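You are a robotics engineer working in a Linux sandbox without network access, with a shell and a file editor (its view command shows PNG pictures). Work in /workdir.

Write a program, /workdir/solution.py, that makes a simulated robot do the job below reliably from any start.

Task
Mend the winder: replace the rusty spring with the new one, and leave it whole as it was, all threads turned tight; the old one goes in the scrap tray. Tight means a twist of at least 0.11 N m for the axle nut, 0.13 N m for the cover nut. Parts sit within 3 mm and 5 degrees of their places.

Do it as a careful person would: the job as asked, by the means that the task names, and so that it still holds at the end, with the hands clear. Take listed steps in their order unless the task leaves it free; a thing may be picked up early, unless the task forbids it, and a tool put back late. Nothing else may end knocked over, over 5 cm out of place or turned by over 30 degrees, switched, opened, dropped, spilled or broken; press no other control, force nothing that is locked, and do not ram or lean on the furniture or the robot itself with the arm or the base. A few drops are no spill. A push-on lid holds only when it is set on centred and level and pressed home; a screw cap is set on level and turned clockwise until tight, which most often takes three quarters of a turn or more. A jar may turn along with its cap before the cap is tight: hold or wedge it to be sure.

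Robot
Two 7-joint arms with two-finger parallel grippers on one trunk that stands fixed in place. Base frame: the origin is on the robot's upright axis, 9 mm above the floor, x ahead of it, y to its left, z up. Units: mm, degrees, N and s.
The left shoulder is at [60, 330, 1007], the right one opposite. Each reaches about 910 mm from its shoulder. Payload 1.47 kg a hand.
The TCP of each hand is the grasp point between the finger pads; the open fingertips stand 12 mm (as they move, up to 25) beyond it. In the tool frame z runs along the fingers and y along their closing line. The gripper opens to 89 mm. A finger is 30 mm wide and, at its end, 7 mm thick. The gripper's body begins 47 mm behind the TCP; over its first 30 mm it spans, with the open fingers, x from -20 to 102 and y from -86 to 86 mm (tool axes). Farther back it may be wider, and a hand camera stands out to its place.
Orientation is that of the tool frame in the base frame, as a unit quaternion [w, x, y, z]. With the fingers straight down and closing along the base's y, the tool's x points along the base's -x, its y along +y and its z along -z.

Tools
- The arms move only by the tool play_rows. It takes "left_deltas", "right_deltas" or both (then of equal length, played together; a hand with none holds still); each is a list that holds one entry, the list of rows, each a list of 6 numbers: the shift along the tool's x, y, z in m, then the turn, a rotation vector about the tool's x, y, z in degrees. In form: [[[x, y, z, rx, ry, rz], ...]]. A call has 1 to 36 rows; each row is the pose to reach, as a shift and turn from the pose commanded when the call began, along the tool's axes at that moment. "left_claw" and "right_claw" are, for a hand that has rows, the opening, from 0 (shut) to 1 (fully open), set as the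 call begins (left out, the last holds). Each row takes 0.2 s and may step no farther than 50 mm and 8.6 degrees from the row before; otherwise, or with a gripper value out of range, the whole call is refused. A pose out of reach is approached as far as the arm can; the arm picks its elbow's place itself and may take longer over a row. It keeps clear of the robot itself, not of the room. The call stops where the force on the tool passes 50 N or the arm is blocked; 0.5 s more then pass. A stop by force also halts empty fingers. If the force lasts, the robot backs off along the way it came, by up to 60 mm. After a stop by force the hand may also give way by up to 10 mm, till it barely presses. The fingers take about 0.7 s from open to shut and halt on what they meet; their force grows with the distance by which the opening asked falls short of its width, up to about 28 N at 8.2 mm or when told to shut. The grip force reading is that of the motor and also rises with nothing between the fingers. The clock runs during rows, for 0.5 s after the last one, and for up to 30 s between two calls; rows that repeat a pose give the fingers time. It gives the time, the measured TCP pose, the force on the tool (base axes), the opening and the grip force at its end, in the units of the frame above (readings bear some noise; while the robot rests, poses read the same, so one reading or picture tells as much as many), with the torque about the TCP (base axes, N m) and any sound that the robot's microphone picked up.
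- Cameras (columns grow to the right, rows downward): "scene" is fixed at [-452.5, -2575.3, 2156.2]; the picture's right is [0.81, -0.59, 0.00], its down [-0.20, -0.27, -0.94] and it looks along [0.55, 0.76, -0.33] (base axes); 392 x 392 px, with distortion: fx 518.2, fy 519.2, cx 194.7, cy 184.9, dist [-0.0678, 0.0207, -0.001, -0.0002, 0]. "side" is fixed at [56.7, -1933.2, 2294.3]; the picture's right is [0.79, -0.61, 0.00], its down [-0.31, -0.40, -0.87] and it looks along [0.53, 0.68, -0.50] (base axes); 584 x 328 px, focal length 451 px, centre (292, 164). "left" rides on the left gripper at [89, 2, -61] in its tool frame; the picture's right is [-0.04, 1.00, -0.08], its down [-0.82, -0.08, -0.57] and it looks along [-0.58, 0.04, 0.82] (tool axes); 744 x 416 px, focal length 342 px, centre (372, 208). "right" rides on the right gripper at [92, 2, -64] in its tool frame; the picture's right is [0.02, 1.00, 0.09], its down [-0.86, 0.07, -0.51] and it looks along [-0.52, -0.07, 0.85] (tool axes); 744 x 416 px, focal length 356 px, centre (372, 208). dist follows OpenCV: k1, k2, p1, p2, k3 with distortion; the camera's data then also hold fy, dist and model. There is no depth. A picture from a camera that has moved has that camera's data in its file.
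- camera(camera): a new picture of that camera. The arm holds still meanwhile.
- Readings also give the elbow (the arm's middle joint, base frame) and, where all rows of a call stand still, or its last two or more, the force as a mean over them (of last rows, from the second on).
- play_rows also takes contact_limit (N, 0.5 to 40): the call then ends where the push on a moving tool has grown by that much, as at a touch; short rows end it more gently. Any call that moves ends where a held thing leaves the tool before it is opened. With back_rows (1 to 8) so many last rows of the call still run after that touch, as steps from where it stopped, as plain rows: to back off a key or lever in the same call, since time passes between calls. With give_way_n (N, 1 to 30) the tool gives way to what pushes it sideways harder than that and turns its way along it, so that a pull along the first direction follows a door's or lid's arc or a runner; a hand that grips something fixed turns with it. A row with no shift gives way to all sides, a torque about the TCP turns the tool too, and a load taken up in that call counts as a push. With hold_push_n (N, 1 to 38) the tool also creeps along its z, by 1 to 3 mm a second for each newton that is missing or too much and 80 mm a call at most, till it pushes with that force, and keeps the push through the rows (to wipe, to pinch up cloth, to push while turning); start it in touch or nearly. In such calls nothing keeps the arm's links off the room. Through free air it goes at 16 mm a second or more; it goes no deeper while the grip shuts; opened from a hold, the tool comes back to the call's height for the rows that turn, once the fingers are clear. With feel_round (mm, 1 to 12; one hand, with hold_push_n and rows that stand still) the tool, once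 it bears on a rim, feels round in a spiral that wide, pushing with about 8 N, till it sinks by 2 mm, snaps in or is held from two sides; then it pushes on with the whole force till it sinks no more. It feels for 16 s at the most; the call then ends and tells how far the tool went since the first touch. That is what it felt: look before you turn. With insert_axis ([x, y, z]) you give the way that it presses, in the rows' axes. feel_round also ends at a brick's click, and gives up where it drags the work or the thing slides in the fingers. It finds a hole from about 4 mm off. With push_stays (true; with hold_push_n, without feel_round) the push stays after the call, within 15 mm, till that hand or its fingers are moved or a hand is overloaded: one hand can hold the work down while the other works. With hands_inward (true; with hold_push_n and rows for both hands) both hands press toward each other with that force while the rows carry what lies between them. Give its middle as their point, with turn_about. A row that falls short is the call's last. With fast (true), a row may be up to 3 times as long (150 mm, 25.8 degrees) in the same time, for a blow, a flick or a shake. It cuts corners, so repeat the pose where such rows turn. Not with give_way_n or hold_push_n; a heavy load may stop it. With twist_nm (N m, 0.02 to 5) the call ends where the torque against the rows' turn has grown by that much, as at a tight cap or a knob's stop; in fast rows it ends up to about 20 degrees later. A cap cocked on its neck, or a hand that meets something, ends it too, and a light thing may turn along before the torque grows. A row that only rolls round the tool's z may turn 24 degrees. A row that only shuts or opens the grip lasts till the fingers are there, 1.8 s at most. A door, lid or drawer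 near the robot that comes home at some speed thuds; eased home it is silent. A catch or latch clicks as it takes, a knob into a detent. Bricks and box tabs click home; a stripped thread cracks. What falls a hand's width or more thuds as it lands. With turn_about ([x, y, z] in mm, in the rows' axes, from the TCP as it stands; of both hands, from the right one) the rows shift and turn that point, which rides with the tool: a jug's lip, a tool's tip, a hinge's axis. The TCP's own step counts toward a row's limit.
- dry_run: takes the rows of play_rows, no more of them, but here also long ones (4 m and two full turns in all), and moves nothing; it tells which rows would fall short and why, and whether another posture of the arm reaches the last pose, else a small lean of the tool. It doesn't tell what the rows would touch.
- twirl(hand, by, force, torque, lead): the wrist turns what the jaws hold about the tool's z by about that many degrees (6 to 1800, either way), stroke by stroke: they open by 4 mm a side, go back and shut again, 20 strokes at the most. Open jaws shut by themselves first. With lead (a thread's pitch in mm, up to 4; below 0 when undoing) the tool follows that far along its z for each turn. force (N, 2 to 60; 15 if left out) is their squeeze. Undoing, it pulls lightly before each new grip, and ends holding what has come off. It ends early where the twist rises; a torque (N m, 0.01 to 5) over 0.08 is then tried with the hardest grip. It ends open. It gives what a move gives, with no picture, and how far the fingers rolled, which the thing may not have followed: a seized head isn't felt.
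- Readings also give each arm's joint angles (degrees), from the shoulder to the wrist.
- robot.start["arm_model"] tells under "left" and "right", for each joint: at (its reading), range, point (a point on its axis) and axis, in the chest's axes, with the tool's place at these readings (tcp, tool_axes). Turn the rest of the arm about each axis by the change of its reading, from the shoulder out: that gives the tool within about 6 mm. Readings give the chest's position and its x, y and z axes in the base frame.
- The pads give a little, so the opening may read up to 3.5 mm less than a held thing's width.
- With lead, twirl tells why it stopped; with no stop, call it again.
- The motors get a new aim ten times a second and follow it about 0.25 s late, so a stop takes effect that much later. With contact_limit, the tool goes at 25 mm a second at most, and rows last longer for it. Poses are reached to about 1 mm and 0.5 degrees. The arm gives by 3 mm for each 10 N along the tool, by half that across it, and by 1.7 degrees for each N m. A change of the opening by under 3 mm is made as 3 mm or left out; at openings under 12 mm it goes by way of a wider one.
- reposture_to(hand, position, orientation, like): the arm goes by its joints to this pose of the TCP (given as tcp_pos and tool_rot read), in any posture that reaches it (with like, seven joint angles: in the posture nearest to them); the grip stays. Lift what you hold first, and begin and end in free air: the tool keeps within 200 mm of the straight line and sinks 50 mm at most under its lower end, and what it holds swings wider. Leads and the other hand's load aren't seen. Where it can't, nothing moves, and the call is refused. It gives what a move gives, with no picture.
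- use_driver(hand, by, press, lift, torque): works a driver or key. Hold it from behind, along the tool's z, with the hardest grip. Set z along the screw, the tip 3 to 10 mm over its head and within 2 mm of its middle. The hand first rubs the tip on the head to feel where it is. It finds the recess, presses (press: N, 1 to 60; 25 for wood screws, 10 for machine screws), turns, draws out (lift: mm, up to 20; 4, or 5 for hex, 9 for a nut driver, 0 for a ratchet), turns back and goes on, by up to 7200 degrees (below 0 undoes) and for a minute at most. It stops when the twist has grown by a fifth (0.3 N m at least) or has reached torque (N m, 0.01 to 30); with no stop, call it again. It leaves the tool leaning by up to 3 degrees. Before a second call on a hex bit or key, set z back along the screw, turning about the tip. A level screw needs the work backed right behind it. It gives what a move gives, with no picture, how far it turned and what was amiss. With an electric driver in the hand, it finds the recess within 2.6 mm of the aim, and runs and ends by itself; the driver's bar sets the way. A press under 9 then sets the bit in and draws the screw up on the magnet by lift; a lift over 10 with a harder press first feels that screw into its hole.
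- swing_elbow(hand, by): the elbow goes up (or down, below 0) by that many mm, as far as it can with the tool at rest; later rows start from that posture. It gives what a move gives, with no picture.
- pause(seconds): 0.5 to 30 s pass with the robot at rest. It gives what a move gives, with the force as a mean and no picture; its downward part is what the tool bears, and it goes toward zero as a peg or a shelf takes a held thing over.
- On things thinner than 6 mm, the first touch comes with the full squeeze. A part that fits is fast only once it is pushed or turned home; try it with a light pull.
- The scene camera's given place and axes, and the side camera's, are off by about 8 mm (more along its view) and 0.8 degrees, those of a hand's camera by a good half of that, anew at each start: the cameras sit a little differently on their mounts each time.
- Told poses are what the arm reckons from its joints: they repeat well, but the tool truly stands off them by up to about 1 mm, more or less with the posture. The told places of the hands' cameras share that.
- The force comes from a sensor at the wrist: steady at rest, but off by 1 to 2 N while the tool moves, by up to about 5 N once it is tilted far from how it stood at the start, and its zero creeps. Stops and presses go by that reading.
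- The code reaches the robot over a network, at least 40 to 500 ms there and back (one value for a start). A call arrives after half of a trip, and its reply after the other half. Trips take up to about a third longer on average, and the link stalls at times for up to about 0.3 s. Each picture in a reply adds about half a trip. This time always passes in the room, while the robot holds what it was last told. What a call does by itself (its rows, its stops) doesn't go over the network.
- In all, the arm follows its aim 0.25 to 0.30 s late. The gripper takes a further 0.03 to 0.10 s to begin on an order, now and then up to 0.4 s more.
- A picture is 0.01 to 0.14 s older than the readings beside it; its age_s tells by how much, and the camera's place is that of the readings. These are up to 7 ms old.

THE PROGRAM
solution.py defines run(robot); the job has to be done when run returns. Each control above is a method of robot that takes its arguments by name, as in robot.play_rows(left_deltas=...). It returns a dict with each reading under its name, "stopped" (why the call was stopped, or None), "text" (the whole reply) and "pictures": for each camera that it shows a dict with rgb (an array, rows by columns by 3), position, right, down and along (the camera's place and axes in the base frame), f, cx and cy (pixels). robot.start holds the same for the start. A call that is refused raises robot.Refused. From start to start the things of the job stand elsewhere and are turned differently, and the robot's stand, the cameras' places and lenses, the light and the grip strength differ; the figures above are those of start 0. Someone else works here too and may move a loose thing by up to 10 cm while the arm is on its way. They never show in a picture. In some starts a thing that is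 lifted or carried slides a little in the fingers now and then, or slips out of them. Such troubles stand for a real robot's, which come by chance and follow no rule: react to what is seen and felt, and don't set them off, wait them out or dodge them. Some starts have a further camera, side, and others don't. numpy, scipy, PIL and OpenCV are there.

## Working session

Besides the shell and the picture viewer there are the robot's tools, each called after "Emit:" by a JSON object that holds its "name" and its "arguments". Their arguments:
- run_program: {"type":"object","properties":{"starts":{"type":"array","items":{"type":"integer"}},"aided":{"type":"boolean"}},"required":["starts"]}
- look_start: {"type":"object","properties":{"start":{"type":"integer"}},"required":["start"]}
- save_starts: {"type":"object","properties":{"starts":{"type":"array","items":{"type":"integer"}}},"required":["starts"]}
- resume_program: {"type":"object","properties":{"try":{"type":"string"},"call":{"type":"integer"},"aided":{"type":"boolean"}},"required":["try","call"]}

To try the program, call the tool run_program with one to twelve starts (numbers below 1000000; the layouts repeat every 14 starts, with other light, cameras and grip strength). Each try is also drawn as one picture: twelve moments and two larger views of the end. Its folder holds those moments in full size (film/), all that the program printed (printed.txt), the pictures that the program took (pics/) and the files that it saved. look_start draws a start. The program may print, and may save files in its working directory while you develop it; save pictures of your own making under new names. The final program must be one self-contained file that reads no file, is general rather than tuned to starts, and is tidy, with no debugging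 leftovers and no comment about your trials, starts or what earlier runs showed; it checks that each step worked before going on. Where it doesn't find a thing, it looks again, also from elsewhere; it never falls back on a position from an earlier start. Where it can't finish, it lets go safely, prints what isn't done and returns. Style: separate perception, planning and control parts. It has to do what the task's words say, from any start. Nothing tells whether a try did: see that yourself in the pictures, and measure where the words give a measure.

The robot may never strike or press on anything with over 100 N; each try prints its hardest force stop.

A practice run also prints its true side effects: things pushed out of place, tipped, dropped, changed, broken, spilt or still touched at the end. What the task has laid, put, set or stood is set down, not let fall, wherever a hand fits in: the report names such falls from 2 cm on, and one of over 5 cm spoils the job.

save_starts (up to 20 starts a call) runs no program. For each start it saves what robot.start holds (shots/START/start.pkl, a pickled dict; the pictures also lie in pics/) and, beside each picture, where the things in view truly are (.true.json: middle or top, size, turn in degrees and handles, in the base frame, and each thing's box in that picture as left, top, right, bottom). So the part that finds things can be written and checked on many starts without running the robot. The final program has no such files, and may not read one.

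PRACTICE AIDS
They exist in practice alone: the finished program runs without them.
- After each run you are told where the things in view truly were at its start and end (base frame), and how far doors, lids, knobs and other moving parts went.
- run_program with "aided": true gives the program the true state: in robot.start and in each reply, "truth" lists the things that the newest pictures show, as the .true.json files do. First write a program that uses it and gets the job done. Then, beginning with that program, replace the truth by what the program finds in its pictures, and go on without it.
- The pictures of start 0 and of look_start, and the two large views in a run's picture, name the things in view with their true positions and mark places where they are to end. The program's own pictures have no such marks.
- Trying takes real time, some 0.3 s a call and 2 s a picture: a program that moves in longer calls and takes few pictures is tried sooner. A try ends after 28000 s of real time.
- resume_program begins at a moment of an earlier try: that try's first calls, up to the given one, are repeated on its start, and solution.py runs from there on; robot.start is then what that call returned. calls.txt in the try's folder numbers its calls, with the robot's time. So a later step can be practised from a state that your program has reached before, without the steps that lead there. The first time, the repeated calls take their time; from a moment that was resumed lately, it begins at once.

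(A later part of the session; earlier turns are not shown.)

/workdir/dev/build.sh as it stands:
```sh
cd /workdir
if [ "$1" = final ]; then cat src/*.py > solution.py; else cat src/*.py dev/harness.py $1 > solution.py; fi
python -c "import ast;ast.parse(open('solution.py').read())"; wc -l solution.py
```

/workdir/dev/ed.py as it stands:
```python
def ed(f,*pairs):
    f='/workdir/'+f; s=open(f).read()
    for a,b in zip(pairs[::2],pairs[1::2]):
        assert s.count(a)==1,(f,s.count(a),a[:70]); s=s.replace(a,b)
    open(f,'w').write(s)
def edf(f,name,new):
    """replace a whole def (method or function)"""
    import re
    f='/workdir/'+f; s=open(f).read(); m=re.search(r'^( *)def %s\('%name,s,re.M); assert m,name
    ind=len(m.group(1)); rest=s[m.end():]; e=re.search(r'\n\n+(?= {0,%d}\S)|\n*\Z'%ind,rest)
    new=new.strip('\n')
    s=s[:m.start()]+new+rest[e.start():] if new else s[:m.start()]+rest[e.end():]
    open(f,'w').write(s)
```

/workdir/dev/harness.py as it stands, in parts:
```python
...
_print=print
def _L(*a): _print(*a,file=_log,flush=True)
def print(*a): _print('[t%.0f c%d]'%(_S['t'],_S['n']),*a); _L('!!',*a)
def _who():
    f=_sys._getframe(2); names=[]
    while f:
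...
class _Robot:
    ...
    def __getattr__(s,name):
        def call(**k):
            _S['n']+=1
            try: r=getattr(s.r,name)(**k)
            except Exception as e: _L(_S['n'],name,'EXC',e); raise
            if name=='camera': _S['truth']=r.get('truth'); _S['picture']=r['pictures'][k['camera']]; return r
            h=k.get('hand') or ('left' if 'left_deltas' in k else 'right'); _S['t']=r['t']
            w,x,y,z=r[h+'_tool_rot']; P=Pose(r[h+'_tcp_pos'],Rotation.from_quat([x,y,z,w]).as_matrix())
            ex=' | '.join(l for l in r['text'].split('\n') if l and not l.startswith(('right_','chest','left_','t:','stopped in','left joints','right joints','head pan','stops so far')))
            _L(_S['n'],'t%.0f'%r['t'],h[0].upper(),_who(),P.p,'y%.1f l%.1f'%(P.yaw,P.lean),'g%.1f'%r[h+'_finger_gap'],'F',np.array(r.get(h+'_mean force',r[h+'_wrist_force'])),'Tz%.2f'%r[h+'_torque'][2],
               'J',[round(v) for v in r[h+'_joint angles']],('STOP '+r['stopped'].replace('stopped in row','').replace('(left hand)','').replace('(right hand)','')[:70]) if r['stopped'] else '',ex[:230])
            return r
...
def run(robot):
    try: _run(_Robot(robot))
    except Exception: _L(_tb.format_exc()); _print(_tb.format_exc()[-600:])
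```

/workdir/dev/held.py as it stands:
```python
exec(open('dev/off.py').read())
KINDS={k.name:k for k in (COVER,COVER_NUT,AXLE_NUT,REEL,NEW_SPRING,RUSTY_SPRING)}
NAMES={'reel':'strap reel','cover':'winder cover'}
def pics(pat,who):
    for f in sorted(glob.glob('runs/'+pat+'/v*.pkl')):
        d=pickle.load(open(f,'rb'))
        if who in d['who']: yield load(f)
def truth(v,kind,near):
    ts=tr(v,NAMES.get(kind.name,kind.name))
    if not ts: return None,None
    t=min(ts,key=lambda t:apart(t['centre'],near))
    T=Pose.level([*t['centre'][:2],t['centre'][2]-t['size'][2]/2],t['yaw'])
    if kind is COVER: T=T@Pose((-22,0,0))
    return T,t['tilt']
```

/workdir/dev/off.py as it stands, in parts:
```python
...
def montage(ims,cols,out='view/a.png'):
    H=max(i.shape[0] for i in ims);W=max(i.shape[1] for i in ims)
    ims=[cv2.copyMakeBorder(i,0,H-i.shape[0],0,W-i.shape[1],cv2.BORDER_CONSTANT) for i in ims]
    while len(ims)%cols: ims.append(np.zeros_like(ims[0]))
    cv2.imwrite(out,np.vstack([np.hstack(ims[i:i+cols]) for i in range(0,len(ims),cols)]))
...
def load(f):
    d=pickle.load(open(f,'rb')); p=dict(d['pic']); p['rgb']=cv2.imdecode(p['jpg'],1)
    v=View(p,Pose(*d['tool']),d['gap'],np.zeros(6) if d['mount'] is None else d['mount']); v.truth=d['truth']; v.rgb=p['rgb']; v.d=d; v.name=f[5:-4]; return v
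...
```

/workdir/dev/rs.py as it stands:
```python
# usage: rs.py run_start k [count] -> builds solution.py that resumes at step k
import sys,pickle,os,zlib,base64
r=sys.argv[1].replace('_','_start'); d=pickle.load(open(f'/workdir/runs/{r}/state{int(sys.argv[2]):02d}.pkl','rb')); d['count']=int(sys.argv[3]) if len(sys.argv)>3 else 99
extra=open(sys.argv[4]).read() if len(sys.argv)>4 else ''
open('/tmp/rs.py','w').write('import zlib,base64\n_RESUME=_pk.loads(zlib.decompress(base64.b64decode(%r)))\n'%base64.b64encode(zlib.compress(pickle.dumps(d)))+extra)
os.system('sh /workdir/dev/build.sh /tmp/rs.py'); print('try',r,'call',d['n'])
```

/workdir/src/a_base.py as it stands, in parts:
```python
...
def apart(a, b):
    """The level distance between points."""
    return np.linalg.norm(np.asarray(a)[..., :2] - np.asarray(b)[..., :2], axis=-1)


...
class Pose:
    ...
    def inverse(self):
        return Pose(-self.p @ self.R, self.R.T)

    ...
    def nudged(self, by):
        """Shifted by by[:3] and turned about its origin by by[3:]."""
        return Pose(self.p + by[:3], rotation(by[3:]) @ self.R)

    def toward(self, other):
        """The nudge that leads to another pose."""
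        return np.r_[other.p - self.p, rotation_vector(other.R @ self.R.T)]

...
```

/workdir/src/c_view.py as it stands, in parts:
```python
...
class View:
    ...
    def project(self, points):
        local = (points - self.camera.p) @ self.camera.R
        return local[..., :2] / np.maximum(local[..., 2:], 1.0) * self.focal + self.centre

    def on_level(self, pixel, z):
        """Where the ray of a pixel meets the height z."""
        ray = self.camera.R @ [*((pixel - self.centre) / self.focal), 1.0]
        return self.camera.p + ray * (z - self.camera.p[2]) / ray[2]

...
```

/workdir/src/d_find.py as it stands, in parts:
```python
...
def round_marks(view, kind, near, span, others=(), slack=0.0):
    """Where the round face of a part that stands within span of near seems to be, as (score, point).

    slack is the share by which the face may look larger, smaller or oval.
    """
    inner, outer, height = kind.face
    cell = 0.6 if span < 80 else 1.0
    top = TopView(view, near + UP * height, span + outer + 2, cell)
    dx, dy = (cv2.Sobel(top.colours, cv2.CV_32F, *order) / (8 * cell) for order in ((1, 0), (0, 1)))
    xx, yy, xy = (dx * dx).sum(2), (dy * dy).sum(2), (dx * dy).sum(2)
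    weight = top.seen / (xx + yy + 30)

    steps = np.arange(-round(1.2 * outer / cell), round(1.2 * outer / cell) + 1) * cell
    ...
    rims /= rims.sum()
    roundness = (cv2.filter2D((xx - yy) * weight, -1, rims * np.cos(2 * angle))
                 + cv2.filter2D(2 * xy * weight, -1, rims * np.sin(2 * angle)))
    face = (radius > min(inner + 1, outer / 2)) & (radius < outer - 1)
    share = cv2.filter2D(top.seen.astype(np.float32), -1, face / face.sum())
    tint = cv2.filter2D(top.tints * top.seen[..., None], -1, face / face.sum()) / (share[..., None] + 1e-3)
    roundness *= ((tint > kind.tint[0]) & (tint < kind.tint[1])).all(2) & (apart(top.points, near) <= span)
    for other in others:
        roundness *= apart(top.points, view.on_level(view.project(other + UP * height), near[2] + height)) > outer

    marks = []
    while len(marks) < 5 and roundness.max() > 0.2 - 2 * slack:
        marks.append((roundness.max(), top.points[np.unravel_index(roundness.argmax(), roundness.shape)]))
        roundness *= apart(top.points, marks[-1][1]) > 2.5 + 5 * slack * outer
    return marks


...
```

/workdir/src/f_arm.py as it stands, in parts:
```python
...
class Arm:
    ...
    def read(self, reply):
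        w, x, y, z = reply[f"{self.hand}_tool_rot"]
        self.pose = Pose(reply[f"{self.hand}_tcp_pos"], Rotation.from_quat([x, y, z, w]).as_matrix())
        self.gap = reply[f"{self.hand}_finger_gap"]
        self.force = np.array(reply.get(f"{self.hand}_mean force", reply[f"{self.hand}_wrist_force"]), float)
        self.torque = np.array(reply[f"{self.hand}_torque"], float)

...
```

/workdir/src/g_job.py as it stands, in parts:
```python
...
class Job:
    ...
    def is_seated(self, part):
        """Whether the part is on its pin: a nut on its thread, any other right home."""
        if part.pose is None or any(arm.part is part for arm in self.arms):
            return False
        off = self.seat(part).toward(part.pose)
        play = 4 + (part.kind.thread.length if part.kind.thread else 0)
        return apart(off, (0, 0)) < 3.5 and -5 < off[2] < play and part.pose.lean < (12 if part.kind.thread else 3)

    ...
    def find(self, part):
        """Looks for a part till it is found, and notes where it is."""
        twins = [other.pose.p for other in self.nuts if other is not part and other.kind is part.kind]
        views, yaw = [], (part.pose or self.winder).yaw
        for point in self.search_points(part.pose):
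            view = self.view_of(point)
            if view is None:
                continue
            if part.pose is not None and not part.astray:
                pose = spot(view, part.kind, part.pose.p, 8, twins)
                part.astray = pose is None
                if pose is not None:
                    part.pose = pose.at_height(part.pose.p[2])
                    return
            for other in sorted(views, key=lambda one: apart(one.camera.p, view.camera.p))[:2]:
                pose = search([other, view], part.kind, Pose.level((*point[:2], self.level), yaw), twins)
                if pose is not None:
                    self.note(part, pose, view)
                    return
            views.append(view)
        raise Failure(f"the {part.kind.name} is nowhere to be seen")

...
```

```bash
cd /workdir && cat > /tmp/e.py <<'EOF'
exec(open('dev/ed.py').read())
J='src/g_job.py'
ed(J,'''        twins = [other.pose.p for other in self.nuts if other is not part and other.kind is part.kind]
''','''        others = [other.pose @ (UP * other.kind.face[2]) for other in self.parts if other is not part and other.pose
                  and (other in self.nuts or other is self.cover or not self.is_seated(other))]
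''','part.pose.p, 8, twins)','part.pose.p, 8, others)','yaw), twins)','yaw), others)')
ed('src/d_find.py','''view.on_level(view.project(other + UP * height), near[2] + height)) > outer''','''view.on_level(view.project(other), near[2] + height)) > min(outer, 15)''',
'''    slack is the share by which the face may look larger, smaller or oval.
''','''    others are the middles of the faces of other parts, which are passed over. slack is
    the share by which the face may look larger, smaller or oval.
''')
EOF
python /tmp/e.py
cat > dev/slip.py <<'EOF'

# forced drops
_rng=np.random.default_rng(SEED); _left=[COUNT]
_play0=Arm.play
def _play(a,path,gap=None,**o):
    if a.part is not None and o.get('fast') and _left[0]>0 and apart(path[-1].p,a.aim.p)>50 and _rng.random()<PROB:
        _left[0]-=1
        far=[i for i,p in enumerate(path) if apart(p.p,a.aim.p)>0.5]
        i=int(_rng.choice(far)); u=_rng.random(); prev=path[i-1] if i else a.aim; P=prev.nudged(prev.toward(path[i])*u)
        _play0(a,path[:i]+[P],None,**o)
        _L('   DROP',a.part.kind.name,'at',_S['job'].winder.inverse()@(a.aim@a.hold).p)
        w=a.part.kind.width
        _play0(a,(path[i:]+[path[-1]]*2)[:2],w+14,**o); _play0(a,[a.aim]*2,w-15)
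        return True
    return _play0(a,path,gap,**o)
Arm.play=_play
EOF
cat > dev/slip.sh <<'EOF'
# usage: slip.sh run_start step count seed ndrops prob
cd /workdir; sed "s/SEED/$4/;s/COUNT/$5/;s/PROB/$6/" dev/slip.py > /tmp/slip.py
if [ "$1" = all ]; then sh dev/build.sh /tmp/slip.py; else python dev/rs.py $1 $2 $3 /tmp/slip.py; fi
EOF
sh dev/slip.sh 014_11 12 1 'None' 5 1
```

```text
1695 solution.py
try 014_start11 call 338
```

Emit:
{"name": "resume_program", "arguments": {"try": "014_start11", "call": 338, "aided": true}}

```text
start 11: the program ran to its end; ended at 908 s after 113 calls; force stops 0; side effects: none; picture: runs/017_start11/film.png
truly, at the start (base frame, mm): new spring middle [694.0, -20.0, 758.0], turned 87.0 degrees; winder cover middle [723.0, 113.0, 789.0], turned -88.0 degrees; cover nut middle [680.0, 173.0, 797.0], turned -88.0 degrees; cover nut middle [766.0, 53.0, 798.0], turned 100.0 degrees; winder scrap top [732.0, -128.0, 756.0], turned 104.0 degrees; scrap tray middle [732.0, -128.0, 764.0], turned 104.0 degrees; winder work board middle [683.0, 112.0, 749.0], turned -88.0 degrees; winder housing middle [723.0, 113.0, 777.0], turned -88.0 degrees
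truly, at the end (base frame, mm): new spring middle [723.0, 134.0, 762.0], turned 77.0 degrees; winder cover middle [722.0, 112.0, 789.0], turned -88.0 degrees; cover nut middle [732.0, 326.0, 758.0], turned -17.0 degrees; cover nut middle [766.0, 51.0, 797.0], turned 95.0 degrees; rusty spring middle [730.0, -129.0, 762.0], turned -76.0 degrees; winder scrap top [732.0, -129.0, 756.0], turned 104.0 degrees; scrap tray middle [732.0, -129.0, 764.0], turned 104.0 degrees; winder work board middle [683.0, 111.0, 749.0], turned -88.0 degrees; winder housing middle [723.0, 112.0, 777.0], turned -88.0 degrees
[t681 c350] While trying to fit the cover nut: the cover nut slipped out.
[t702 c364] While trying to fit the cover nut: the cover nut slipped out.
[t722 c378] While trying to fit the cover nut: the cover nut slipped out.
[t908 c451] The winder is mended and the rusty spring is in the scrap tray.
```

```bash
cd /workdir; cat > dev/dl.sh <<'EOF'
# drop log of the newest (or given) run
cd /workdir; d=${1:-$(ls -d runs/* | tail -1)}; echo $d
grep 'DROP\|!!\|= search\|= measure\|   grip\|Traceback\|Error' $d/log.txt | grep -v 'search [a-z ]* None$' | sed 's/  */ /g;s/\[ /[/g;s/ \]/]/g;s/While trying to [a-z ]*: //' | uniq | cut -c1-140 | head -${2:-60}
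EOF
sh dev/dl.sh
```

```text
runs/017_start11
 grip L 25 y2 t25
 = measure cover nut [636.3 -56.1 751.7] y0.0 l0.0 true [636. -56. 752.] y54 tilt 0 ERR [0.3 -0.1 -0.3]
 DROP cover nut at [142.7 -35.3 62.2]
!! the cover nut slipped out.
 = search cover nut [692.6 -18.9 749.8] y-18.7 l0.0 true [693. -18. 752.] y52 tilt 0 ERR [-0.4 -0.9 -2.2]
 grip L 25 y2 t25
 = measure cover nut [693.1 -18.1 751.7] y0.0 l0.0 true [693. -18. 752.] y52 tilt 0 ERR [0.1 -0.1 -0.3]
 DROP cover nut at [123.6 -4. 62.2]
!! the cover nut slipped out.
 = search cover nut [723.7 -2.3 751.6] y-17.5 l0.0 true [723. -2. 752.] y48 tilt 0 ERR [0.7 -0.3 -0.4]
 grip L 34 y-88 t25
 = measure cover nut [723.3 -1.9 751.7] y0.0 l0.0 true [723. -2. 752.] y48 tilt 0 ERR [0.3 0.1 -0.3]
 DROP cover nut at [84. 41. 61.8]
!! the cover nut slipped out.
 = search cover nut [766. 50.9 794.4] y66.7 l0.0 true [766. 52. 796.] y121 tilt 0 ERR [0. -1.1 -1.6]
!! The winder is mended and the rusty spring is in the scrap tray.
```

```bash
cd /workdir && python - <<'EOF'
exec(open('dev/ed.py').read())
ed('dev/harness.py',"            _S['n']+=1\n","            _S['n']+=1\n            if _S['t']>1800 or _S['pic']>170: raise SystemError('too long')\n",
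"def print(*a): _print('[t%.0f c%d]'%(_S['t'],_S['n']),*a); _L('!!',*a)",
"def print(*a):\n    _L('!!',*a)\n    if not a[0].startswith('While'): _print('[t%.0f c%d]'%(_S['t'],_S['n']),a[0][:70])")
ed('dev/harness.py',"_print(_tb.format_exc()[-600:])","_print(_tb.format_exc()[-150:])")
EOF
sh dev/slip.sh all 0 0 None 4 0.3
```

```text
1696 solution.py
```

Emit:
{"name": "run_program", "arguments": {"starts": [0,1,3,4,5,6,9,11,17,18,21,24], "aided": true}}

```text
start 0: the program ran to its end; ended at 1016 s after 493 calls; force stops 0; side effects: none; picture: runs/018_start0/film.png
truly, at the start (base frame, mm): new spring middle [815.0, -34.0, 742.0], turned -58.0 degrees; winder cover middle [734.0, 125.0, 773.0], turned -88.0 degrees; cover nut middle [691.0, 186.0, 781.0], turned -88.0 degrees; cover nut middle [776.0, 64.0, 781.0], turned 180.0 degrees; winder scrap top [733.0, -119.0, 740.0], turned 111.0 degrees; winder work board middle [694.0, 124.0, 733.0], turned -88.0 degrees; winder housing middle [734.0, 125.0, 761.0], turned -88.0 degrees; scrap tray middle [733.0, -119.0, 748.0], turned 111.0 degrees
truly, at the end (base frame, mm): new spring middle [734.0, 147.0, 746.0], turned -65.0 degrees; winder cover middle [734.0, 126.0, 773.0], turned -89.0 degrees; cover nut middle [692.0, 186.0, 781.0], turned -46.0 degrees; cover nut middle [777.0, 64.0, 781.0], turned 100.0 degrees; rusty spring middle [735.0, -122.0, 746.0], turned -68.0 degrees; winder scrap top [734.0, -121.0, 740.0], turned 111.0 degrees; winder work board middle [694.0, 124.0, 733.0], turned -89.0 degrees; winder housing middle [734.0, 125.0, 761.0], turned -89.0 degrees; scrap tray middle [734.0, -121.0, 748.0], turned 111.0 degrees
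[t1016 c493] The winder is mended and the rusty spring is in the scrap tray.

start 1: the program ran to its end; ended at 1067 s after 558 calls; force stops 0; side effects: none; picture: runs/018_start1/film.png
truly, at the start (base frame, mm): new spring middle [654.0, -69.0, 758.0], turned -44.0 degrees; winder cover middle [730.0, 93.0, 789.0], turned -88.0 degrees; cover nut middle [687.0, 154.0, 797.0], turned -88.0 degrees; cover nut middle [773.0, 33.0, 797.0], turned -88.0 degrees; winder scrap top [719.0, -176.0, 756.0], turned -83.0 degrees; scrap tray middle [719.0, -176.0, 764.0], turned -83.0 degrees; winder work board middle [690.0, 92.0, 749.0], turned -88.0 degrees; winder housing middle [730.0, 93.0, 777.0], turned -88.0 degrees
truly, at the end (base frame, mm): new spring middle [731.0, 115.0, 762.0], turned -45.0 degrees; winder cover middle [730.0, 93.0, 789.0], turned -88.0 degrees; cover nut middle [688.0, 153.0, 797.0], turned 22.0 degrees; cover nut middle [774.0, 32.0, 797.0], turned -22.0 degrees; rusty spring middle [721.0, -176.0, 762.0], turned -101.0 degrees; winder scrap top [720.0, -176.0, 756.0], turned -83.0 degrees; scrap tray middle [720.0, -176.0, 764.0], turned -83.0 degrees; winder work board middle [691.0, 91.0, 749.0], turned -88.0 degrees; winder housing middle [731.0, 93.0, 777.0], turned -88.0 degrees
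[t1067 c558] The winder is mended and the rusty spring is in the scrap tray.

start 3: the program ran to its end; ended at 278 s after 154 calls; force stops 0; side effects: none; picture: runs/018_start3/film.png
truly, at the start (base frame, mm): new spring middle [640.0, 1.0, 759.0], turned 97.0 degrees; winder cover middle [736.0, 146.0, 791.0], turned -92.0 degrees; cover nut middle [697.0, 209.0, 799.0], turned 32.0 degrees; winder scrap top [819.0, -114.0, 757.0], turned 152.0 degrees; winder work board middle [696.0, 147.0, 750.0], turned -92.0 degrees; winder housing middle [736.0, 145.0, 778.0], turned -92.0 degrees; scrap tray middle [819.0, -114.0, 765.0], turned 152.0 degrees
truly, at the end (base frame, mm): new spring middle [640.0, 1.0, 759.0], turned 97.0 degrees; winder cover middle [736.0, 145.0, 791.0], turned -93.0 degrees; winder scrap top [819.0, -114.0, 757.0], turned 152.0 degrees; winder work board middle [695.0, 147.0, 750.0], turned -92.0 degrees; winder housing middle [735.0, 145.0, 778.0], turned -93.0 degrees; scrap tray middle [819.0, -114.0, 765.0], turned 152.0 degrees; shutter winder leaflet middle [1000.0, 130.0, 870.0], turned -92.0 degrees
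[t274 c153] Stopping: the cover nut is nowhere to be seen.
[t278 c154] Not done: take off the cover nut; take off the cover; take off the axl

start 4: the program ran to its end; ended at 482 s after 270 calls; force stops 0; side effects: none; picture: runs/018_start4/film.png
truly, at the start (base frame, mm): new spring middle [821.0, -20.0, 747.0], turned -89.0 degrees; winder cover middle [720.0, 97.0, 779.0], turned -90.0 degrees; cover nut middle [679.0, 159.0, 786.0], turned -90.0 degrees; cover nut middle [761.0, 35.0, 788.0], turned -132.0 degrees; winder scrap top [692.0, -150.0, 745.0], turned -98.0 degrees; scrap tray middle [692.0, -150.0, 753.0], turned -98.0 degrees; winder work board middle [680.0, 97.0, 738.0], turned -90.0 degrees
truly, at the end (base frame, mm): new spring middle [821.0, -20.0, 747.0], turned -89.0 degrees; strap reel middle [721.0, 119.0, 770.0], turned -97.0 degrees; guide roller middle [690.0, 46.0, 757.0], turned -90.0 degrees; guide roller middle [723.0, 46.0, 757.0], turned -91.0 degrees; winder cover middle [738.0, 273.0, 763.0], turned -91.0 degrees; axle nut middle [694.0, 61.0, 756.0], turned 8.0 degrees; cover nut middle [626.0, 14.0, 747.0], turned -100.0 degrees; winder scrap top [692.0, -150.0, 745.0], turned -98.0 degrees; scrap tray middle [692.0, -150.0, 753.0], turned -98.0 degrees; winder work board middle [680.0, 97.0, 738.0], turned -90.0 degrees; winder housing middle [720.0, 96.0, 766.0], turned -90.0 degrees; shutter winder leaflet middle [968.0, 132.0, 859.0], turned -93.0 degrees
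[t479 c269] Stopping: could not take off the axle nut.
[t482 c270] The left arm did not get back to rest: a move fell short.
[t482 c270] Not done: take off the axle nut; take off the reel; take off the rusty

start 5: the program ran to its end; ended at 1092 s after 533 calls; force stops 1, the hardest at 50 N; side effects: none; picture: runs/018_start5/film.png
truly, at the start (base frame, mm): new spring middle [610.0, 52.0, 757.0], turned 119.0 degrees; winder cover middle [730.0, 124.0, 788.0], turned -86.0 degrees; cover nut middle [685.0, 183.0, 796.0], turned -86.0 degrees; cover nut middle [775.0, 65.0, 797.0], turned -151.0 degrees; winder scrap top [750.0, -109.0, 755.0], turned 134.0 degrees; scrap tray middle [750.0, -109.0, 763.0], turned 134.0 degrees; winder work board middle [690.0, 121.0, 748.0], turned -86.0 degrees; winder housing middle [730.0, 124.0, 776.0], turned -86.0 degrees
truly, at the end (base frame, mm): winder cover middle [729.0, 124.0, 788.0], turned -87.0 degrees; cover nut middle [685.0, 183.0, 796.0], turned -47.0 degrees; cover nut middle [774.0, 64.0, 796.0], turned 95.0 degrees; rusty spring middle [749.0, -108.0, 761.0], turned -47.0 degrees; winder scrap top [749.0, -108.0, 755.0], turned 134.0 degrees; winder work board middle [690.0, 121.0, 748.0], turned -86.0 degrees; winder housing middle [730.0, 124.0, 776.0], turned -87.0 degrees; scrap tray middle [749.0, -108.0, 763.0], turned 134.0 degrees
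[t1092 c533] The winder is mended and the rusty spring is in the scrap tray.

start 6: the program ran to its end; ended at 233 s after 109 calls; force stops 0; side effects: none; picture: runs/018_start6/film.png
truly, at the start (base frame, mm): new spring middle [645.0, 82.0, 744.0], turned 133.0 degrees; winder cover middle [737.0, 119.0, 775.0], turned -87.0 degrees; cover nut middle [692.0, 178.0, 783.0], turned -87.0 degrees; cover nut middle [782.0, 59.0, 784.0], turned -8.0 degrees; winder scrap top [756.0, -132.0, 742.0], turned -88.0 degrees; winder work board middle [697.0, 116.0, 735.0], turned -87.0 degrees; winder housing middle [737.0, 119.0, 763.0], turned -87.0 degrees
truly, at the end (base frame, mm): new spring middle [645.0, 82.0, 744.0], turned 133.0 degrees; winder cover middle [737.0, 119.0, 775.0], turned -86.0 degrees; cover nut middle [718.0, 243.0, 747.0], turned -89.0 degrees; cover nut middle [782.0, 59.0, 784.0], turned -7.0 degrees; winder scrap top [756.0, -132.0, 742.0], turned -88.0 degrees; scrap tray middle [756.0, -132.0, 750.0], turned -88.0 degrees; winder work board middle [697.0, 116.0, 735.0], turned -87.0 degrees; winder housing middle [737.0, 119.0, 763.0], turned -86.0 degrees
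[t228 c108] Stopping: the cover nut is nowhere to be seen.
[t233 c109] Not done: take off the cover nut; take off the cover nut; take off the

start 9: the program ran to its end; ended at 968 s after 510 calls; force stops 0; side effects: none; picture: runs/018_start9/film.png
truly, at the start (base frame, mm): new spring middle [624.0, 75.0, 752.0], turned -121.0 degrees; winder cover middle [745.0, 123.0, 784.0], turned -83.0 degrees; cover nut middle [697.0, 180.0, 792.0], turned 61.0 degrees; cover nut middle [793.0, 66.0, 791.0], turned 52.0 degrees; winder scrap top [744.0, -140.0, 750.0], turned 168.0 degrees; winder work board middle [705.0, 118.0, 743.0], turned -83.0 degrees; winder housing middle [745.0, 123.0, 771.0], turned -83.0 degrees
truly, at the end (base frame, mm): new spring middle [743.0, 144.0, 756.0], turned -172.0 degrees; strap reel middle [743.0, 144.0, 775.0], turned -107.0 degrees; guide roller middle [721.0, 69.0, 762.0], turned -86.0 degrees; guide roller middle [753.0, 73.0, 762.0], turned -85.0 degrees; winder cover middle [735.0, 204.0, 789.0], turned -80.0 degrees; cover nut middle [593.0, 18.0, 752.0], turned -81.0 degrees; rusty spring middle [747.0, -141.0, 756.0], turned -107.0 degrees; winder scrap top [744.0, -140.0, 750.0], turned 168.0 degrees; scrap tray middle [744.0, -140.0, 758.0], turned 168.0 degrees; winder work board middle [706.0, 118.0, 743.0], turned -83.0 degrees; winder housing middle [746.0, 122.0, 771.0], turned -84.0 degrees
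[t965 c509] Stopping: could not fit the cover.
[t968 c510] Not done: fit the cover; fit the cover nut; fit the cover nut.

start 11: the program ran to its end; ended at 835 s after 475 calls; force stops 1, the hardest at 50 N; side effects: none; picture: runs/018_start11/film.png
truly, at the start (base frame, mm): new spring middle [694.0, -20.0, 758.0], turned 87.0 degrees; winder cover middle [723.0, 113.0, 789.0], turned -88.0 degrees; cover nut middle [680.0, 173.0, 797.0], turned -88.0 degrees; cover nut middle [766.0, 53.0, 798.0], turned 100.0 degrees; winder scrap top [732.0, -128.0, 756.0], turned 104.0 degrees; scrap tray middle [732.0, -128.0, 764.0], turned 104.0 degrees; winder work board middle [683.0, 112.0, 749.0], turned -88.0 degrees; winder housing middle [723.0, 113.0, 777.0], turned -88.0 degrees
truly, at the end (base frame, mm): new spring middle [722.0, 135.0, 762.0], turned 87.0 degrees; strap reel middle [723.0, 135.0, 781.0], turned -92.0 degrees; guide roller middle [695.0, 62.0, 768.0], turned -89.0 degrees; guide roller middle [727.0, 63.0, 768.0], turned -89.0 degrees; winder cover middle [587.0, 260.0, 773.0], turned -91.0 degrees; axle nut middle [656.0, 82.0, 757.0], turned -68.0 degrees; cover nut middle [633.0, 13.0, 758.0], turned -124.0 degrees; rusty spring middle [733.0, -127.0, 762.0], turned -76.0 degrees; winder scrap top [731.0, -128.0, 756.0], turned 104.0 degrees; scrap tray middle [731.0, -128.0, 764.0], turned 104.0 degrees; winder work board middle [683.0, 112.0, 749.0], turned -88.0 degrees; winder housing middle [723.0, 113.0, 777.0], turned -88.0 degrees
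[t831 c474] Stopping: could not fit the axle nut.
[t835 c475] Not done: fit the axle nut; fit the cover; fit the cover nut; fit the

start 17: the program ran to its end; ended at 954 s after 489 calls; force stops 0; side effects: none; picture: runs/018_start17/film.png
truly, at the start (base frame, mm): new spring middle [640.0, 1.0, 759.0], turned 97.0 degrees; winder cover middle [736.0, 146.0, 791.0], turned -92.0 degrees; cover nut middle [697.0, 209.0, 799.0], turned 32.0 degrees; cover nut middle [774.0, 82.0, 799.0], turned 173.0 degrees; winder scrap top [819.0, -114.0, 757.0], turned 152.0 degrees
truly, at the end (base frame, mm): new spring middle [736.0, 167.0, 763.0], turned 97.0 degrees; winder cover middle [735.0, 146.0, 790.0], turned -93.0 degrees; cover nut middle [697.0, 209.0, 798.0], turned 111.0 degrees; cover nut middle [774.0, 81.0, 798.0], turned -149.0 degrees; rusty spring middle [819.0, -113.0, 763.0], turned -118.0 degrees; winder scrap top [819.0, -114.0, 757.0], turned 152.0 degrees; winder work board middle [696.0, 147.0, 750.0], turned -92.0 degrees; winder housing middle [736.0, 145.0, 778.0], turned -93.0 degrees; scrap tray middle [819.0, -114.0, 765.0], turned 152.0 degrees
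[t954 c489] The winder is mended and the rusty spring is in the scrap tray.

start 18: the program ran to its end; ended at 1297 s after 759 calls; force stops 0; side effects: none; picture: runs/018_start18/film.png
truly, at the start (base frame, mm): new spring middle [821.0, -20.0, 747.0], turned -89.0 degrees; winder cover middle [720.0, 97.0, 779.0], turned -90.0 degrees; cover nut middle [679.0, 159.0, 786.0], turned -90.0 degrees; cover nut middle [761.0, 35.0, 788.0], turned -132.0 degrees; winder scrap top [692.0, -150.0, 745.0], turned -98.0 degrees; scrap tray middle [692.0, -150.0, 753.0], turned -98.0 degrees; winder work board middle [680.0, 97.0, 738.0], turned -90.0 degrees
truly, at the end (base frame, mm): new spring middle [721.0, 119.0, 751.0], turned -10.0 degrees; winder cover middle [720.0, 98.0, 779.0], turned -91.0 degrees; cover nut middle [680.0, 159.0, 786.0], turned -56.0 degrees; cover nut middle [761.0, 35.0, 786.0], turned -121.0 degrees; rusty spring middle [692.0, -148.0, 751.0], turned -97.0 degrees; winder scrap top [692.0, -149.0, 745.0], turned -98.0 degrees; scrap tray middle [692.0, -149.0, 753.0], turned -98.0 degrees; winder work board middle [681.0, 97.0, 738.0], turned -90.0 degrees; winder housing middle [721.0, 97.0, 766.0], turned -91.0 degrees; shutter winder leaflet middle [968.0, 132.0, 859.0], turned -93.0 degrees
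[t1297 c759] The winder is mended and the rusty spring is in the scrap tray.

start 21: the program ran to its end; ended at 650 s after 346 calls; force stops 0; side effects: none; picture: runs/018_start21/film.png
truly, at the start (base frame, mm): new spring middle [725.0, -86.0, 748.0], turned 164.0 degrees; winder cover middle [708.0, 66.0, 779.0], turned -83.0 degrees; cover nut middle [660.0, 122.0, 788.0], turned -34.0 degrees; cover nut middle [756.0, 9.0, 787.0], turned -83.0 degrees; winder scrap top [752.0, -179.0, 746.0], turned 12.0 degrees; scrap tray middle [752.0, -179.0, 754.0], turned 12.0 degrees; winder work board middle [669.0, 61.0, 739.0], turned -83.0 degrees; winder housing middle [708.0, 66.0, 767.0], turned -83.0 degrees
truly, at the end (base frame, mm): new spring middle [694.0, 43.0, 752.0], turned 164.0 degrees; strap reel middle [588.0, 70.0, 755.0], turned -83.0 degrees; guide roller middle [685.0, 12.0, 758.0], turned -84.0 degrees; guide roller middle [717.0, 16.0, 758.0], turned -87.0 degrees; winder cover middle [677.0, 239.0, 763.0], turned -83.0 degrees; axle nut middle [560.0, 162.0, 747.0], turned -53.0 degrees; cover nut middle [608.0, 162.0, 748.0], turned 55.0 degrees; cover nut middle [598.0, -116.0, 748.0], turned 70.0 degrees; rusty spring middle [753.0, -179.0, 752.0], turned -105.0 degrees; winder scrap top [752.0, -179.0, 746.0], turned 12.0 degrees; scrap tray middle [752.0, -179.0, 754.0], turned 12.0 degrees; winder housing middle [709.0, 66.0, 767.0], turned -83.0 degrees; winder work board middle [669.0, 61.0, 739.0], turned -83.0 degrees
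[t646 c345] Stopping: could not fit the new spring.
[t650 c346] Not done: fit the new spring; fit the reel; fit the axle nut; fit the

start 24: the program ran to its end; ended at 977 s after 504 calls; force stops 0; side effects: none; picture: runs/018_start24/film.png
truly, at the start (base frame, mm): new spring middle [792.0, -5.0, 742.0], turned -175.0 degrees; winder cover middle [728.0, 117.0, 773.0], turned -95.0 degrees; cover nut middle [692.0, 183.0, 781.0], turned 130.0 degrees; cover nut middle [764.0, 52.0, 782.0], turned 47.0 degrees; winder scrap top [678.0, -137.0, 740.0], turned -5.0 degrees; scrap tray middle [678.0, -137.0, 748.0], turned -5.0 degrees; winder work board middle [688.0, 121.0, 733.0], turned -95.0 degrees; winder housing middle [728.0, 117.0, 761.0], turned -95.0 degrees
truly, at the end (base frame, mm): new spring middle [729.0, 140.0, 746.0], turned 146.0 degrees; winder cover middle [727.0, 118.0, 773.0], turned -95.0 degrees; cover nut middle [692.0, 183.0, 781.0], turned -151.0 degrees; cover nut middle [763.0, 52.0, 781.0], turned -18.0 degrees; rusty spring middle [679.0, -136.0, 746.0], turned -95.0 degrees; winder scrap top [678.0, -136.0, 740.0], turned -5.0 degrees; scrap tray middle [678.0, -136.0, 748.0], turned -5.0 degrees; winder work board middle [688.0, 121.0, 733.0], turned -95.0 degrees; winder housing middle [728.0, 118.0, 761.0], turned -95.0 degrees
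[t977 c504] The winder is mended and the rusty spring is in the scrap tray.
```

```bash
cd /workdir; for s in 3 6 4 11; do sh dev/dl.sh runs/018_start$s 200 | awk '/DROP|slipped/{k=0} k++<9' | tail -16; done
```

```text
runs/018_start3
 DROP cover nut at [88.7 34.1 62.4]
!! the cover nut slipped out.
 = search cover nut None true [635. 78. 753.] y120 tilt 0
 = search cover nut None true [754. 2. 756.] y102 tilt 90
 = search cover nut None true [635. 78. 753.] y120 tilt 0
 = search cover nut None true [754. 2. 756.] y102 tilt 90
 = search cover nut None true [635. 78. 753.] y120 tilt 0
 = search cover nut None true [754. 2. 756.] y102 tilt 90
 = search cover nut None true [635. 78. 753.] y120 tilt 0
!! Stopping: the cover nut is nowhere to be seen.
runs/018_start6
!! the cover nut slipped out.
 = search cover nut None true [718. 243. 741.] y-89 tilt 90
 = search cover nut None true [782. 59. 778.] y-7 tilt 0
 = search cover nut None true [718. 243. 741.] y-89 tilt 90
 = search cover nut None true [782. 59. 778.] y-7 tilt 0
!! Stopping: the cover nut is nowhere to be seen.
!! Not done: take off the cover nut; take off the cover nut; take off the cover; take off the axle nut; take off the reel; take off the rust
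runs/018_start4
 = search new spring None true [821. -20. 741.] y-89 tilt 0
 = search new spring [820.7 -20.8 741.] y-90.2 l0.0 true [821. -20. 741.] y-89 tilt 0 ERR [-0.3 -0.8 -0.]
 DROP cover nut at [88.1 -88.5 62.1]
!! the cover nut slipped out.
 = search cover nut [625.9 13.6 741.] y-36.2 l0.0 true [626. 14. 741.] y-100 tilt 0 ERR [-0.1 -0.4 0.]
 DROP axle nut at [61.3 -24.8 56.2]
!! the axle nut slipped out.
 = search axle nut None true [694. 61. 750.5] y8 tilt 64
 = search axle nut None 
 = search axle nut None true [694. 61. 750.5] y8 tilt 64
 = search axle nut [690.3 57.1 752.3] y82.9 l65.4 true [694. 61. 750.5] y8 tilt 64 ERR [-3.7 -3.9 1.8]
 grip L 104 y39 t40
 grip R None
 = measure axle nut None true [694. 61. 750.5] y8 tilt 64
!! the axle nut is no longer where it was.
 = measure rusty spring [634.6 -77.8 752.] y0.0 l0.0 true [634. -78. 752.] y-88 tilt 0 ERR [0.6 0.2 -0.]
 grip L 15 y2 t15
 grip R 0 y2 t0
 = measure new spring [693.7 -19.2 751.4] y0.0 l0.0 true [693. -20. 752.] y87 tilt 0 ERR [0.7 0.8 -0.6]
 grip L 0 y2 t0
 = measure new spring [632. -67.3 752.] y0.0 l0.0 true [632. -67. 752.] y87 tilt 0 ERR [-0. -0.3 -0.]
 DROP axle nut at [63.1 -86.5 57.8]
!! the axle nut slipped out.
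 = search axle nut [655.9 81.9 752.1] y-1.1 l0.0 true [656. 82. 751.5] y-68 tilt 0 ERR [-0.1 -0.1 0.6]
 grip L 51 y92 t0
 grip R 66 y92 t15
 = measure axle nut [656.1 81.6 752.] y0.0 l0.0 true [656. 82. 751.5] y-68 tilt 0 ERR [0.1 -0.4 0.5]
!! a finger met something beside the axle nut.
 = search axle nut [655.9 82. 751.8] y0.0 l0.0 true [656. 82. 751.5] y-68 tilt 0 ERR [-0.1 -0. 0.3]
 grip L 75 y2 t0
 grip R 93 y-38 t15
```

```bash
cd /workdir && for s in 9 21; do sh dev/dl.sh runs/018_start$s 200 | awk '/DROP|slipped/{k=0} k++<12' | tail -13; done; for s in 0 1 5 17 18 24 9 21 4 11; do sh dev/dl.sh runs/018_start$s 300 | grep 'runs\|DROP\|!!\|search' | grep -v 'slipped out\|mended' | sed 's/true.*tilt/tilt/' | awk '/DROP/{k=0} k++<4' ; done
```

```text
 DROP cover at [-134. -2.7 56.9]
!! the cover slipped out.
 = search cover [724.7 278.6 759.1] y-86.9 l13.8 true [723.8 284. 763.5] y-87 tilt 14 ERR [0.8 -5.4 -4.4]
 grip L 17 y83 t15
 grip L 7 y3 t0
 grip R None
 = measure cover [724.5 278.6 759.] y-87.0 l13.9 true [723.8 284. 763.5] y-87 tilt 14 ERR [0.6 -5.4 -4.5]
!! there is no room for the cover.
 = search cover [722.6 270.8 758.1] y-80.1 l12.6 true [721.2 275.7 761.5] y-80 tilt 13 ERR [1.4 -4.9 -3.4]
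 grip L 17 y80 t15
 grip L 6 y10 t0
 grip R None
 = measure cover [722.8 270.7 757.8] y-80.1 l12.6 true [721.2 275.7 761.5] y-80 tilt 13 ERR [1.6 -5. -3.7]
 DROP new spring at [4.9 -3. 59.9]
!! the new spring slipped out.
 = search new spring [693.9 42.4 744.7] y-0.2 l0.0 true [694. 43. 746.] y164 tilt 180 ERR [-0.1 -0.6 -1.3]
 grip L 95 y17 t0
 grip R 105 y7 t15
 = measure new spring [693.8 42.2 744.7] y0.0 l0.0 true [694. 43. 746.] y164 tilt 180 ERR [-0.2 -0.8 -1.3]
!! a finger met something beside the new spring.
 = search new spring [693.8 42.1 744.3] y0.0 l0.0 true [694. 42. 746.] y164 tilt 180 ERR [-0.2 0.1 -1.7]
 grip L 95 y17 t0
 grip R 110 y7 t15
 = measure new spring [693.5 42.1 744.3] y0.0 l0.0 true [694. 42. 746.] y164 tilt 180 ERR [-0.5 0.1 -1.7]
!! a finger met something beside the new spring.
 = search new spring [694. 42.2 744.7] y0.0 l0.0 true [694. 42. 746.] y164 tilt 180 ERR [0. 0.2 -1.3]
runs/018_start0
 DROP cover nut at [85.5 -39.2 62.8]
 = search cover nut [694.3 62. 775.] y-38.5 l0.0 tilt 0 ERR [0.3 -0. 0.]
 DROP cover at [-174.8 4.5 56.9]
 = search cover [736.2 324. 736.9] y-90.4 l0.0 tilt 0 ERR [0.8 -0. 1.4]
 DROP cover at [-19. 0.7 57.]
 = search cover [735.2 167.2 769.5] y-90.2 l0.0 tilt 0 ERR [1.2 0.2 0.]
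runs/018_start1
 DROP cover at [-0.8 -0.3 57.]
 = search cover [730.6 115.1 767.] y-88.8 l0.0 tilt 0 ERR [-0. 0.1 -0.5]
 DROP cover at [-18.4 -92. 57.1]
 = search cover [642.5 133.8 776.2] y-91.8 l27.6 tilt 28 ERR [10.7 -0.2 1.7]
 DROP axle nut at [99.8 -88.2 56.6]
 = search axle nut [644.1 12. 750.2] y61.2 l0.0 tilt 0 ERR [0.1 -0. -1.3]
 DROP rusty spring at [-109.9 18.5 56.6]
 = search rusty spring [743.5 228.4 761.8] y-83.4 l23.8 tilt 25 ERR [-0.5 -2.6 0.8]
!! the rusty spring is no longer where it was.
 = search rusty spring [743.5 227.8 761.3] y-83.1 l24.6 tilt 25 ERR [-0.5 -3.2 0.3]
runs/018_start5
 DROP cover nut at [93.1 15. 62.5]
 = search cover nut [749.4 55. 788.4] y-34.7 l0.0 tilt 0 ERR [-0.6 -1. -1.6]
 DROP cover nut at [144.8 -146.8 62.5]
 = search cover nut [587.4 -15.9 750.8] y-46.7 l0.0 tilt 0 ERR [-0.6 -0.9 -0.2]
 DROP cover at [-26.4 1.5 56.7]
 = search cover [727.3 171.2 779.1] y-83.1 l16.0 tilt 16 ERR [-2. -6.7 -5.4]
 DROP cover at [-40.4 -0.5 74.]
 = search cover [727. 218.4 766.7] y-84.3 l14.9 tilt 15 ERR [-0.7 -6.4 -5.8]
 = search cover [586.3 348.8 749.8] y-87.2 l0.0 tilt 0 ERR [-0.6 -0.2 -0.7]
!! a move fell short.
runs/018_start17
 DROP cover at [-46.9 -2.7 56.6]
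 = search cover [736.6 228.8 772.] y-91.1 l17.5 tilt 18 ERR [-1.8 -7.2 -5.5]
 DROP reel at [0.6 -11.6 56.6]
 = search reel None tilt 39
 = search reel [725.6 144.4 784.4] y-82.1 l38.1 tilt 39 ERR [5.6 5.4 1.4]
 DROP axle nut at [0.1 -0.1 60.]
 = search axle nut [736.4 167.3 801.1] y2.4 l0.0 tilt 0 ERR [0.4 0.3 -0.4]
 DROP cover at [-178.3 -8.7 56.9]
 = search cover [738.3 337.2 753.] y-91.9 l0.0 tilt 0 ERR [0.6 0.2 0.5]
runs/018_start18
 DROP axle nut at [-22.6 -15.2 56.6]
 = search axle nut [704.1 142. 771.7] y59.3 l0.0 tilt 0 ERR [0.1 -0. -1.8]
 DROP reel at [1.4 -111.8 56.2]
 = search reel [608.3 118.5 741.1] y-90.5 l0.0 tilt 0 ERR [0.3 -0.5 0.1]
 DROP rusty spring at [223.1 -123.7 33.4]
 = search rusty spring [595.8 -102.8 743.3] y-1.6 l0.0 tilt 0 ERR [0.8 0.2 2.3]
 DROP new spring at [142.9 -4.8 56.5]
 = search new spring [710.8 -24.1 740.2] y-18.9 l0.0 tilt 0 ERR [-0.2 -1.1 -0.8]
runs/018_start24
 DROP axle nut at [-110.5 -72. 56.3]
 = search axle nut [668.1 253.2 735.1] y55.2 l0.0 tilt 0 ERR [0.1 0.2 -0.4]
 DROP reel at [0.3 -4.2 56.4]
 = search reel None tilt 40
 = search reel [730. 139.1 779.7] y-92.9 l39.0 tilt 40 ERR [8. -0.9 1.7]
 DROP reel at [7.1 -92.3 61.3]
 = search reel [636.8 139.7 744.3] y-92.2 l10.7 tilt 11 ERR [2.8 -0.3 0.3]
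 DROP rusty spring at [216.3 -103.8 56.3]
 = search rusty spring [609.7 -69.1 735.6] y-94.4 l0.0 tilt 0 ERR [0.7 -0.1 -0.4]
runs/018_start9
 DROP axle nut at [-165.6 -101.1 57.]
 = search axle nut [623.9 296.6 745.7] y66.2 l0.0 tilt 0 ERR [0.9 -0.4 0.2]
 DROP rusty spring at [215.2 -111.2 34.6]
 = search rusty spring [658.2 -83.6 746.3] y-8.8 l5.5 tilt 0 ERR [0.2 -0.6 0.3]
 DROP axle nut at [-164.2 -99.3 56.8]
 = search axle nut [625.4 295.1 745.4] y-1.5 l0.0 tilt 0 ERR [0.4 0.1 -0.1]
 DROP cover at [-134. -2.7 56.9]
 = search cover [724.7 278.6 759.1] y-86.9 l13.8 tilt 14 ERR [0.8 -5.4 -4.4]
!! there is no room for the cover.
 = search cover [722.6 270.8 758.1] y-80.1 l12.6 tilt 13 ERR [1.4 -4.9 -3.4]
runs/018_start21
 DROP rusty spring at [118.2 -71.6 56.6]
 = search rusty spring [648.6 -41.2 741.4] y-82.4 l4.8 tilt 0 ERR [-0.4 -0.2 -0.6]
 DROP rusty spring at [270.3 13.7 52.5]
 DROP new spring at [161. -30. 33.5]
 = search new spring [695.9 -76.2 740.4] y0.0 l0.0 tilt 0 ERR [-0.1 -0.2 -1.6]
 DROP new spring at [4.9 -3. 59.9]
 = search new spring [693.9 42.4 744.7] y-0.2 l0.0 tilt 180 ERR [-0.1 -0.6 -1.3]
!! a finger met something beside the new spring.
 = search new spring [693.8 42.1 744.3] y0.0 l0.0 tilt 180 ERR [-0.2 0.1 -1.7]
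runs/018_start4
 = search new spring None tilt 0
 = search new spring [820.7 -20.8 741.] y-90.2 l0.0 tilt 0 ERR [-0.3 -0.8 -0.]
 DROP cover nut at [88.1 -88.5 62.1]
 = search cover nut [625.9 13.6 741.] y-36.2 l0.0 tilt 0 ERR [-0.1 -0.4 0.]
 DROP axle nut at [61.3 -24.8 56.2]
 = search axle nut None tilt 64
 = search axle nut None 
 = search axle nut None tilt 64
runs/018_start11
 DROP cover at [-104.1 -39.3 56.7]
 = search cover [681.9 230.5 770.8] y-91.2 l20.9 tilt 21 ERR [-0.5 -9.5 -6.7]
!! there is no room for the cover.
 = search cover [690.3 225.5 770.8] y-93.5 l21.1 tilt 21 ERR [-0.9 -9.5 -6.7]
 DROP rusty spring at [209. -95. 33.6]
 = search rusty spring [634.1 -78.2 751.7] y3.2 l0.0 tilt 0 ERR [0.1 -0.2 -0.3]
 DROP axle nut at [63.1 -86.5 57.8]
 = search axle nut [655.9 81.9 752.1] y-1.1 l0.0 tilt 0 ERR [-0.1 -0.1 0.6]
!! a finger met something beside the axle nut.
 = search axle nut [655.9 82. 751.8] y0.0 l0.0 tilt 0 ERR [-0.1 -0. 0.3]
```

```bash
cd /workdir && grep -B4 -m1 'slipped out' runs/018_start6/log.txt | sed "s/ J \[[^]]*\]//; s/  */ /g" | cut -c1-150; grep -c 'left the tool' runs/018_*/log.txt | tr '\n' ' '; for s in 3 6 4 11 21 9; do grep -A6 'slipped out' runs/018_start$s/log.txt | grep PIC | cut -c1-12 | tail -2 | tr '\n' ' '; echo $s; done
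```

```text
57 t130 L _play<swing<unscrew [692.6 178.8 813.5] y0.1 l0.2 g19.2 F [ 0. 0.1 -0.4] Tz-0.01 
 spot cover nut [739.1 243.1 736.8]
58 t133 L _play<move<go [739.8 243.3 826.8] y-0.1 l0.2 g9.3 F [-0.1 0. -0.2] Tz-0.01 
59 t133 L _play<slide<lay_down [739.6 242.8 826.7] y-0.1 l0.2 g5.3 F [-0.2 0.2 -0.2] Tz-0.01 STOP 1 : the held thing left the tool; the commanded pose
!! While trying to take off the cover nut: the cover nut slipped out.
runs/018_start0/log.txt:0 runs/018_start1/log.txt:0 runs/018_start11/log.txt:0 runs/018_start17/log.txt:0 runs/018_start18/log.txt:0 runs/018_start21/log.txt:0 runs/018_start24/log.txt:0 runs/018_start3/log.txt:0 runs/018_start4/log.txt:0 runs/018_start5/log.txt:1 runs/018_start6/log.txt:1 runs/018_start9/log.txt:0 107 PIC v012 109 PIC v013 3
63 PIC v010  65 PIC v011  6
178 PIC v022 180 PIC v023 4
386 PIC v057 388 PIC v058 11
267 PIC v033 269 PIC v034 21
367 PIC v048 369 PIC v049 9
```

```bash
cd /workdir && cat >> dev/held.py <<'EOF'
def crop(v,p,half=60,scale=3):
    c=v.project(np.array(p,float)); im=cv2.getRectSubPix(np.clip(v.image[...,::-1],0,255).astype(np.uint8),(2*half,2*half),tuple(map(float,c)))
    im=np.ascontiguousarray(cv2.resize(im,None,fx=scale,fy=scale,interpolation=cv2.INTER_CUBIC)[::-1,::-1]); cv2.putText(im,v.name[4:],(3,14),0,0.45,(0,255,255),1); return im
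def L(r,n): return load('runs/%s/v%03d.pkl'%(r.replace('_','_start'),n))
EOF
cat > /tmp/t.py <<'EOF'
exec(open('dev/held.py').read())
ims=[crop(L('018_3',12),(754,2,762),30,6),crop(L('018_3',13),(754,2,762),30,6),crop(L('018_6',10),(718,243,747),30,6),crop(L('018_6',13),(718,243,747),30,6),crop(L('018_4',22),(694,61,756),60,3),crop(L('018_11',57),(656,82,757),60,3),crop(L('018_21',33),(694,43,752),90,2),crop(L('018_6',11),(718,243,747),30,6)]
montage(ims,4)
EOF
python /tmp/t.py
```

```text
(no output)
```

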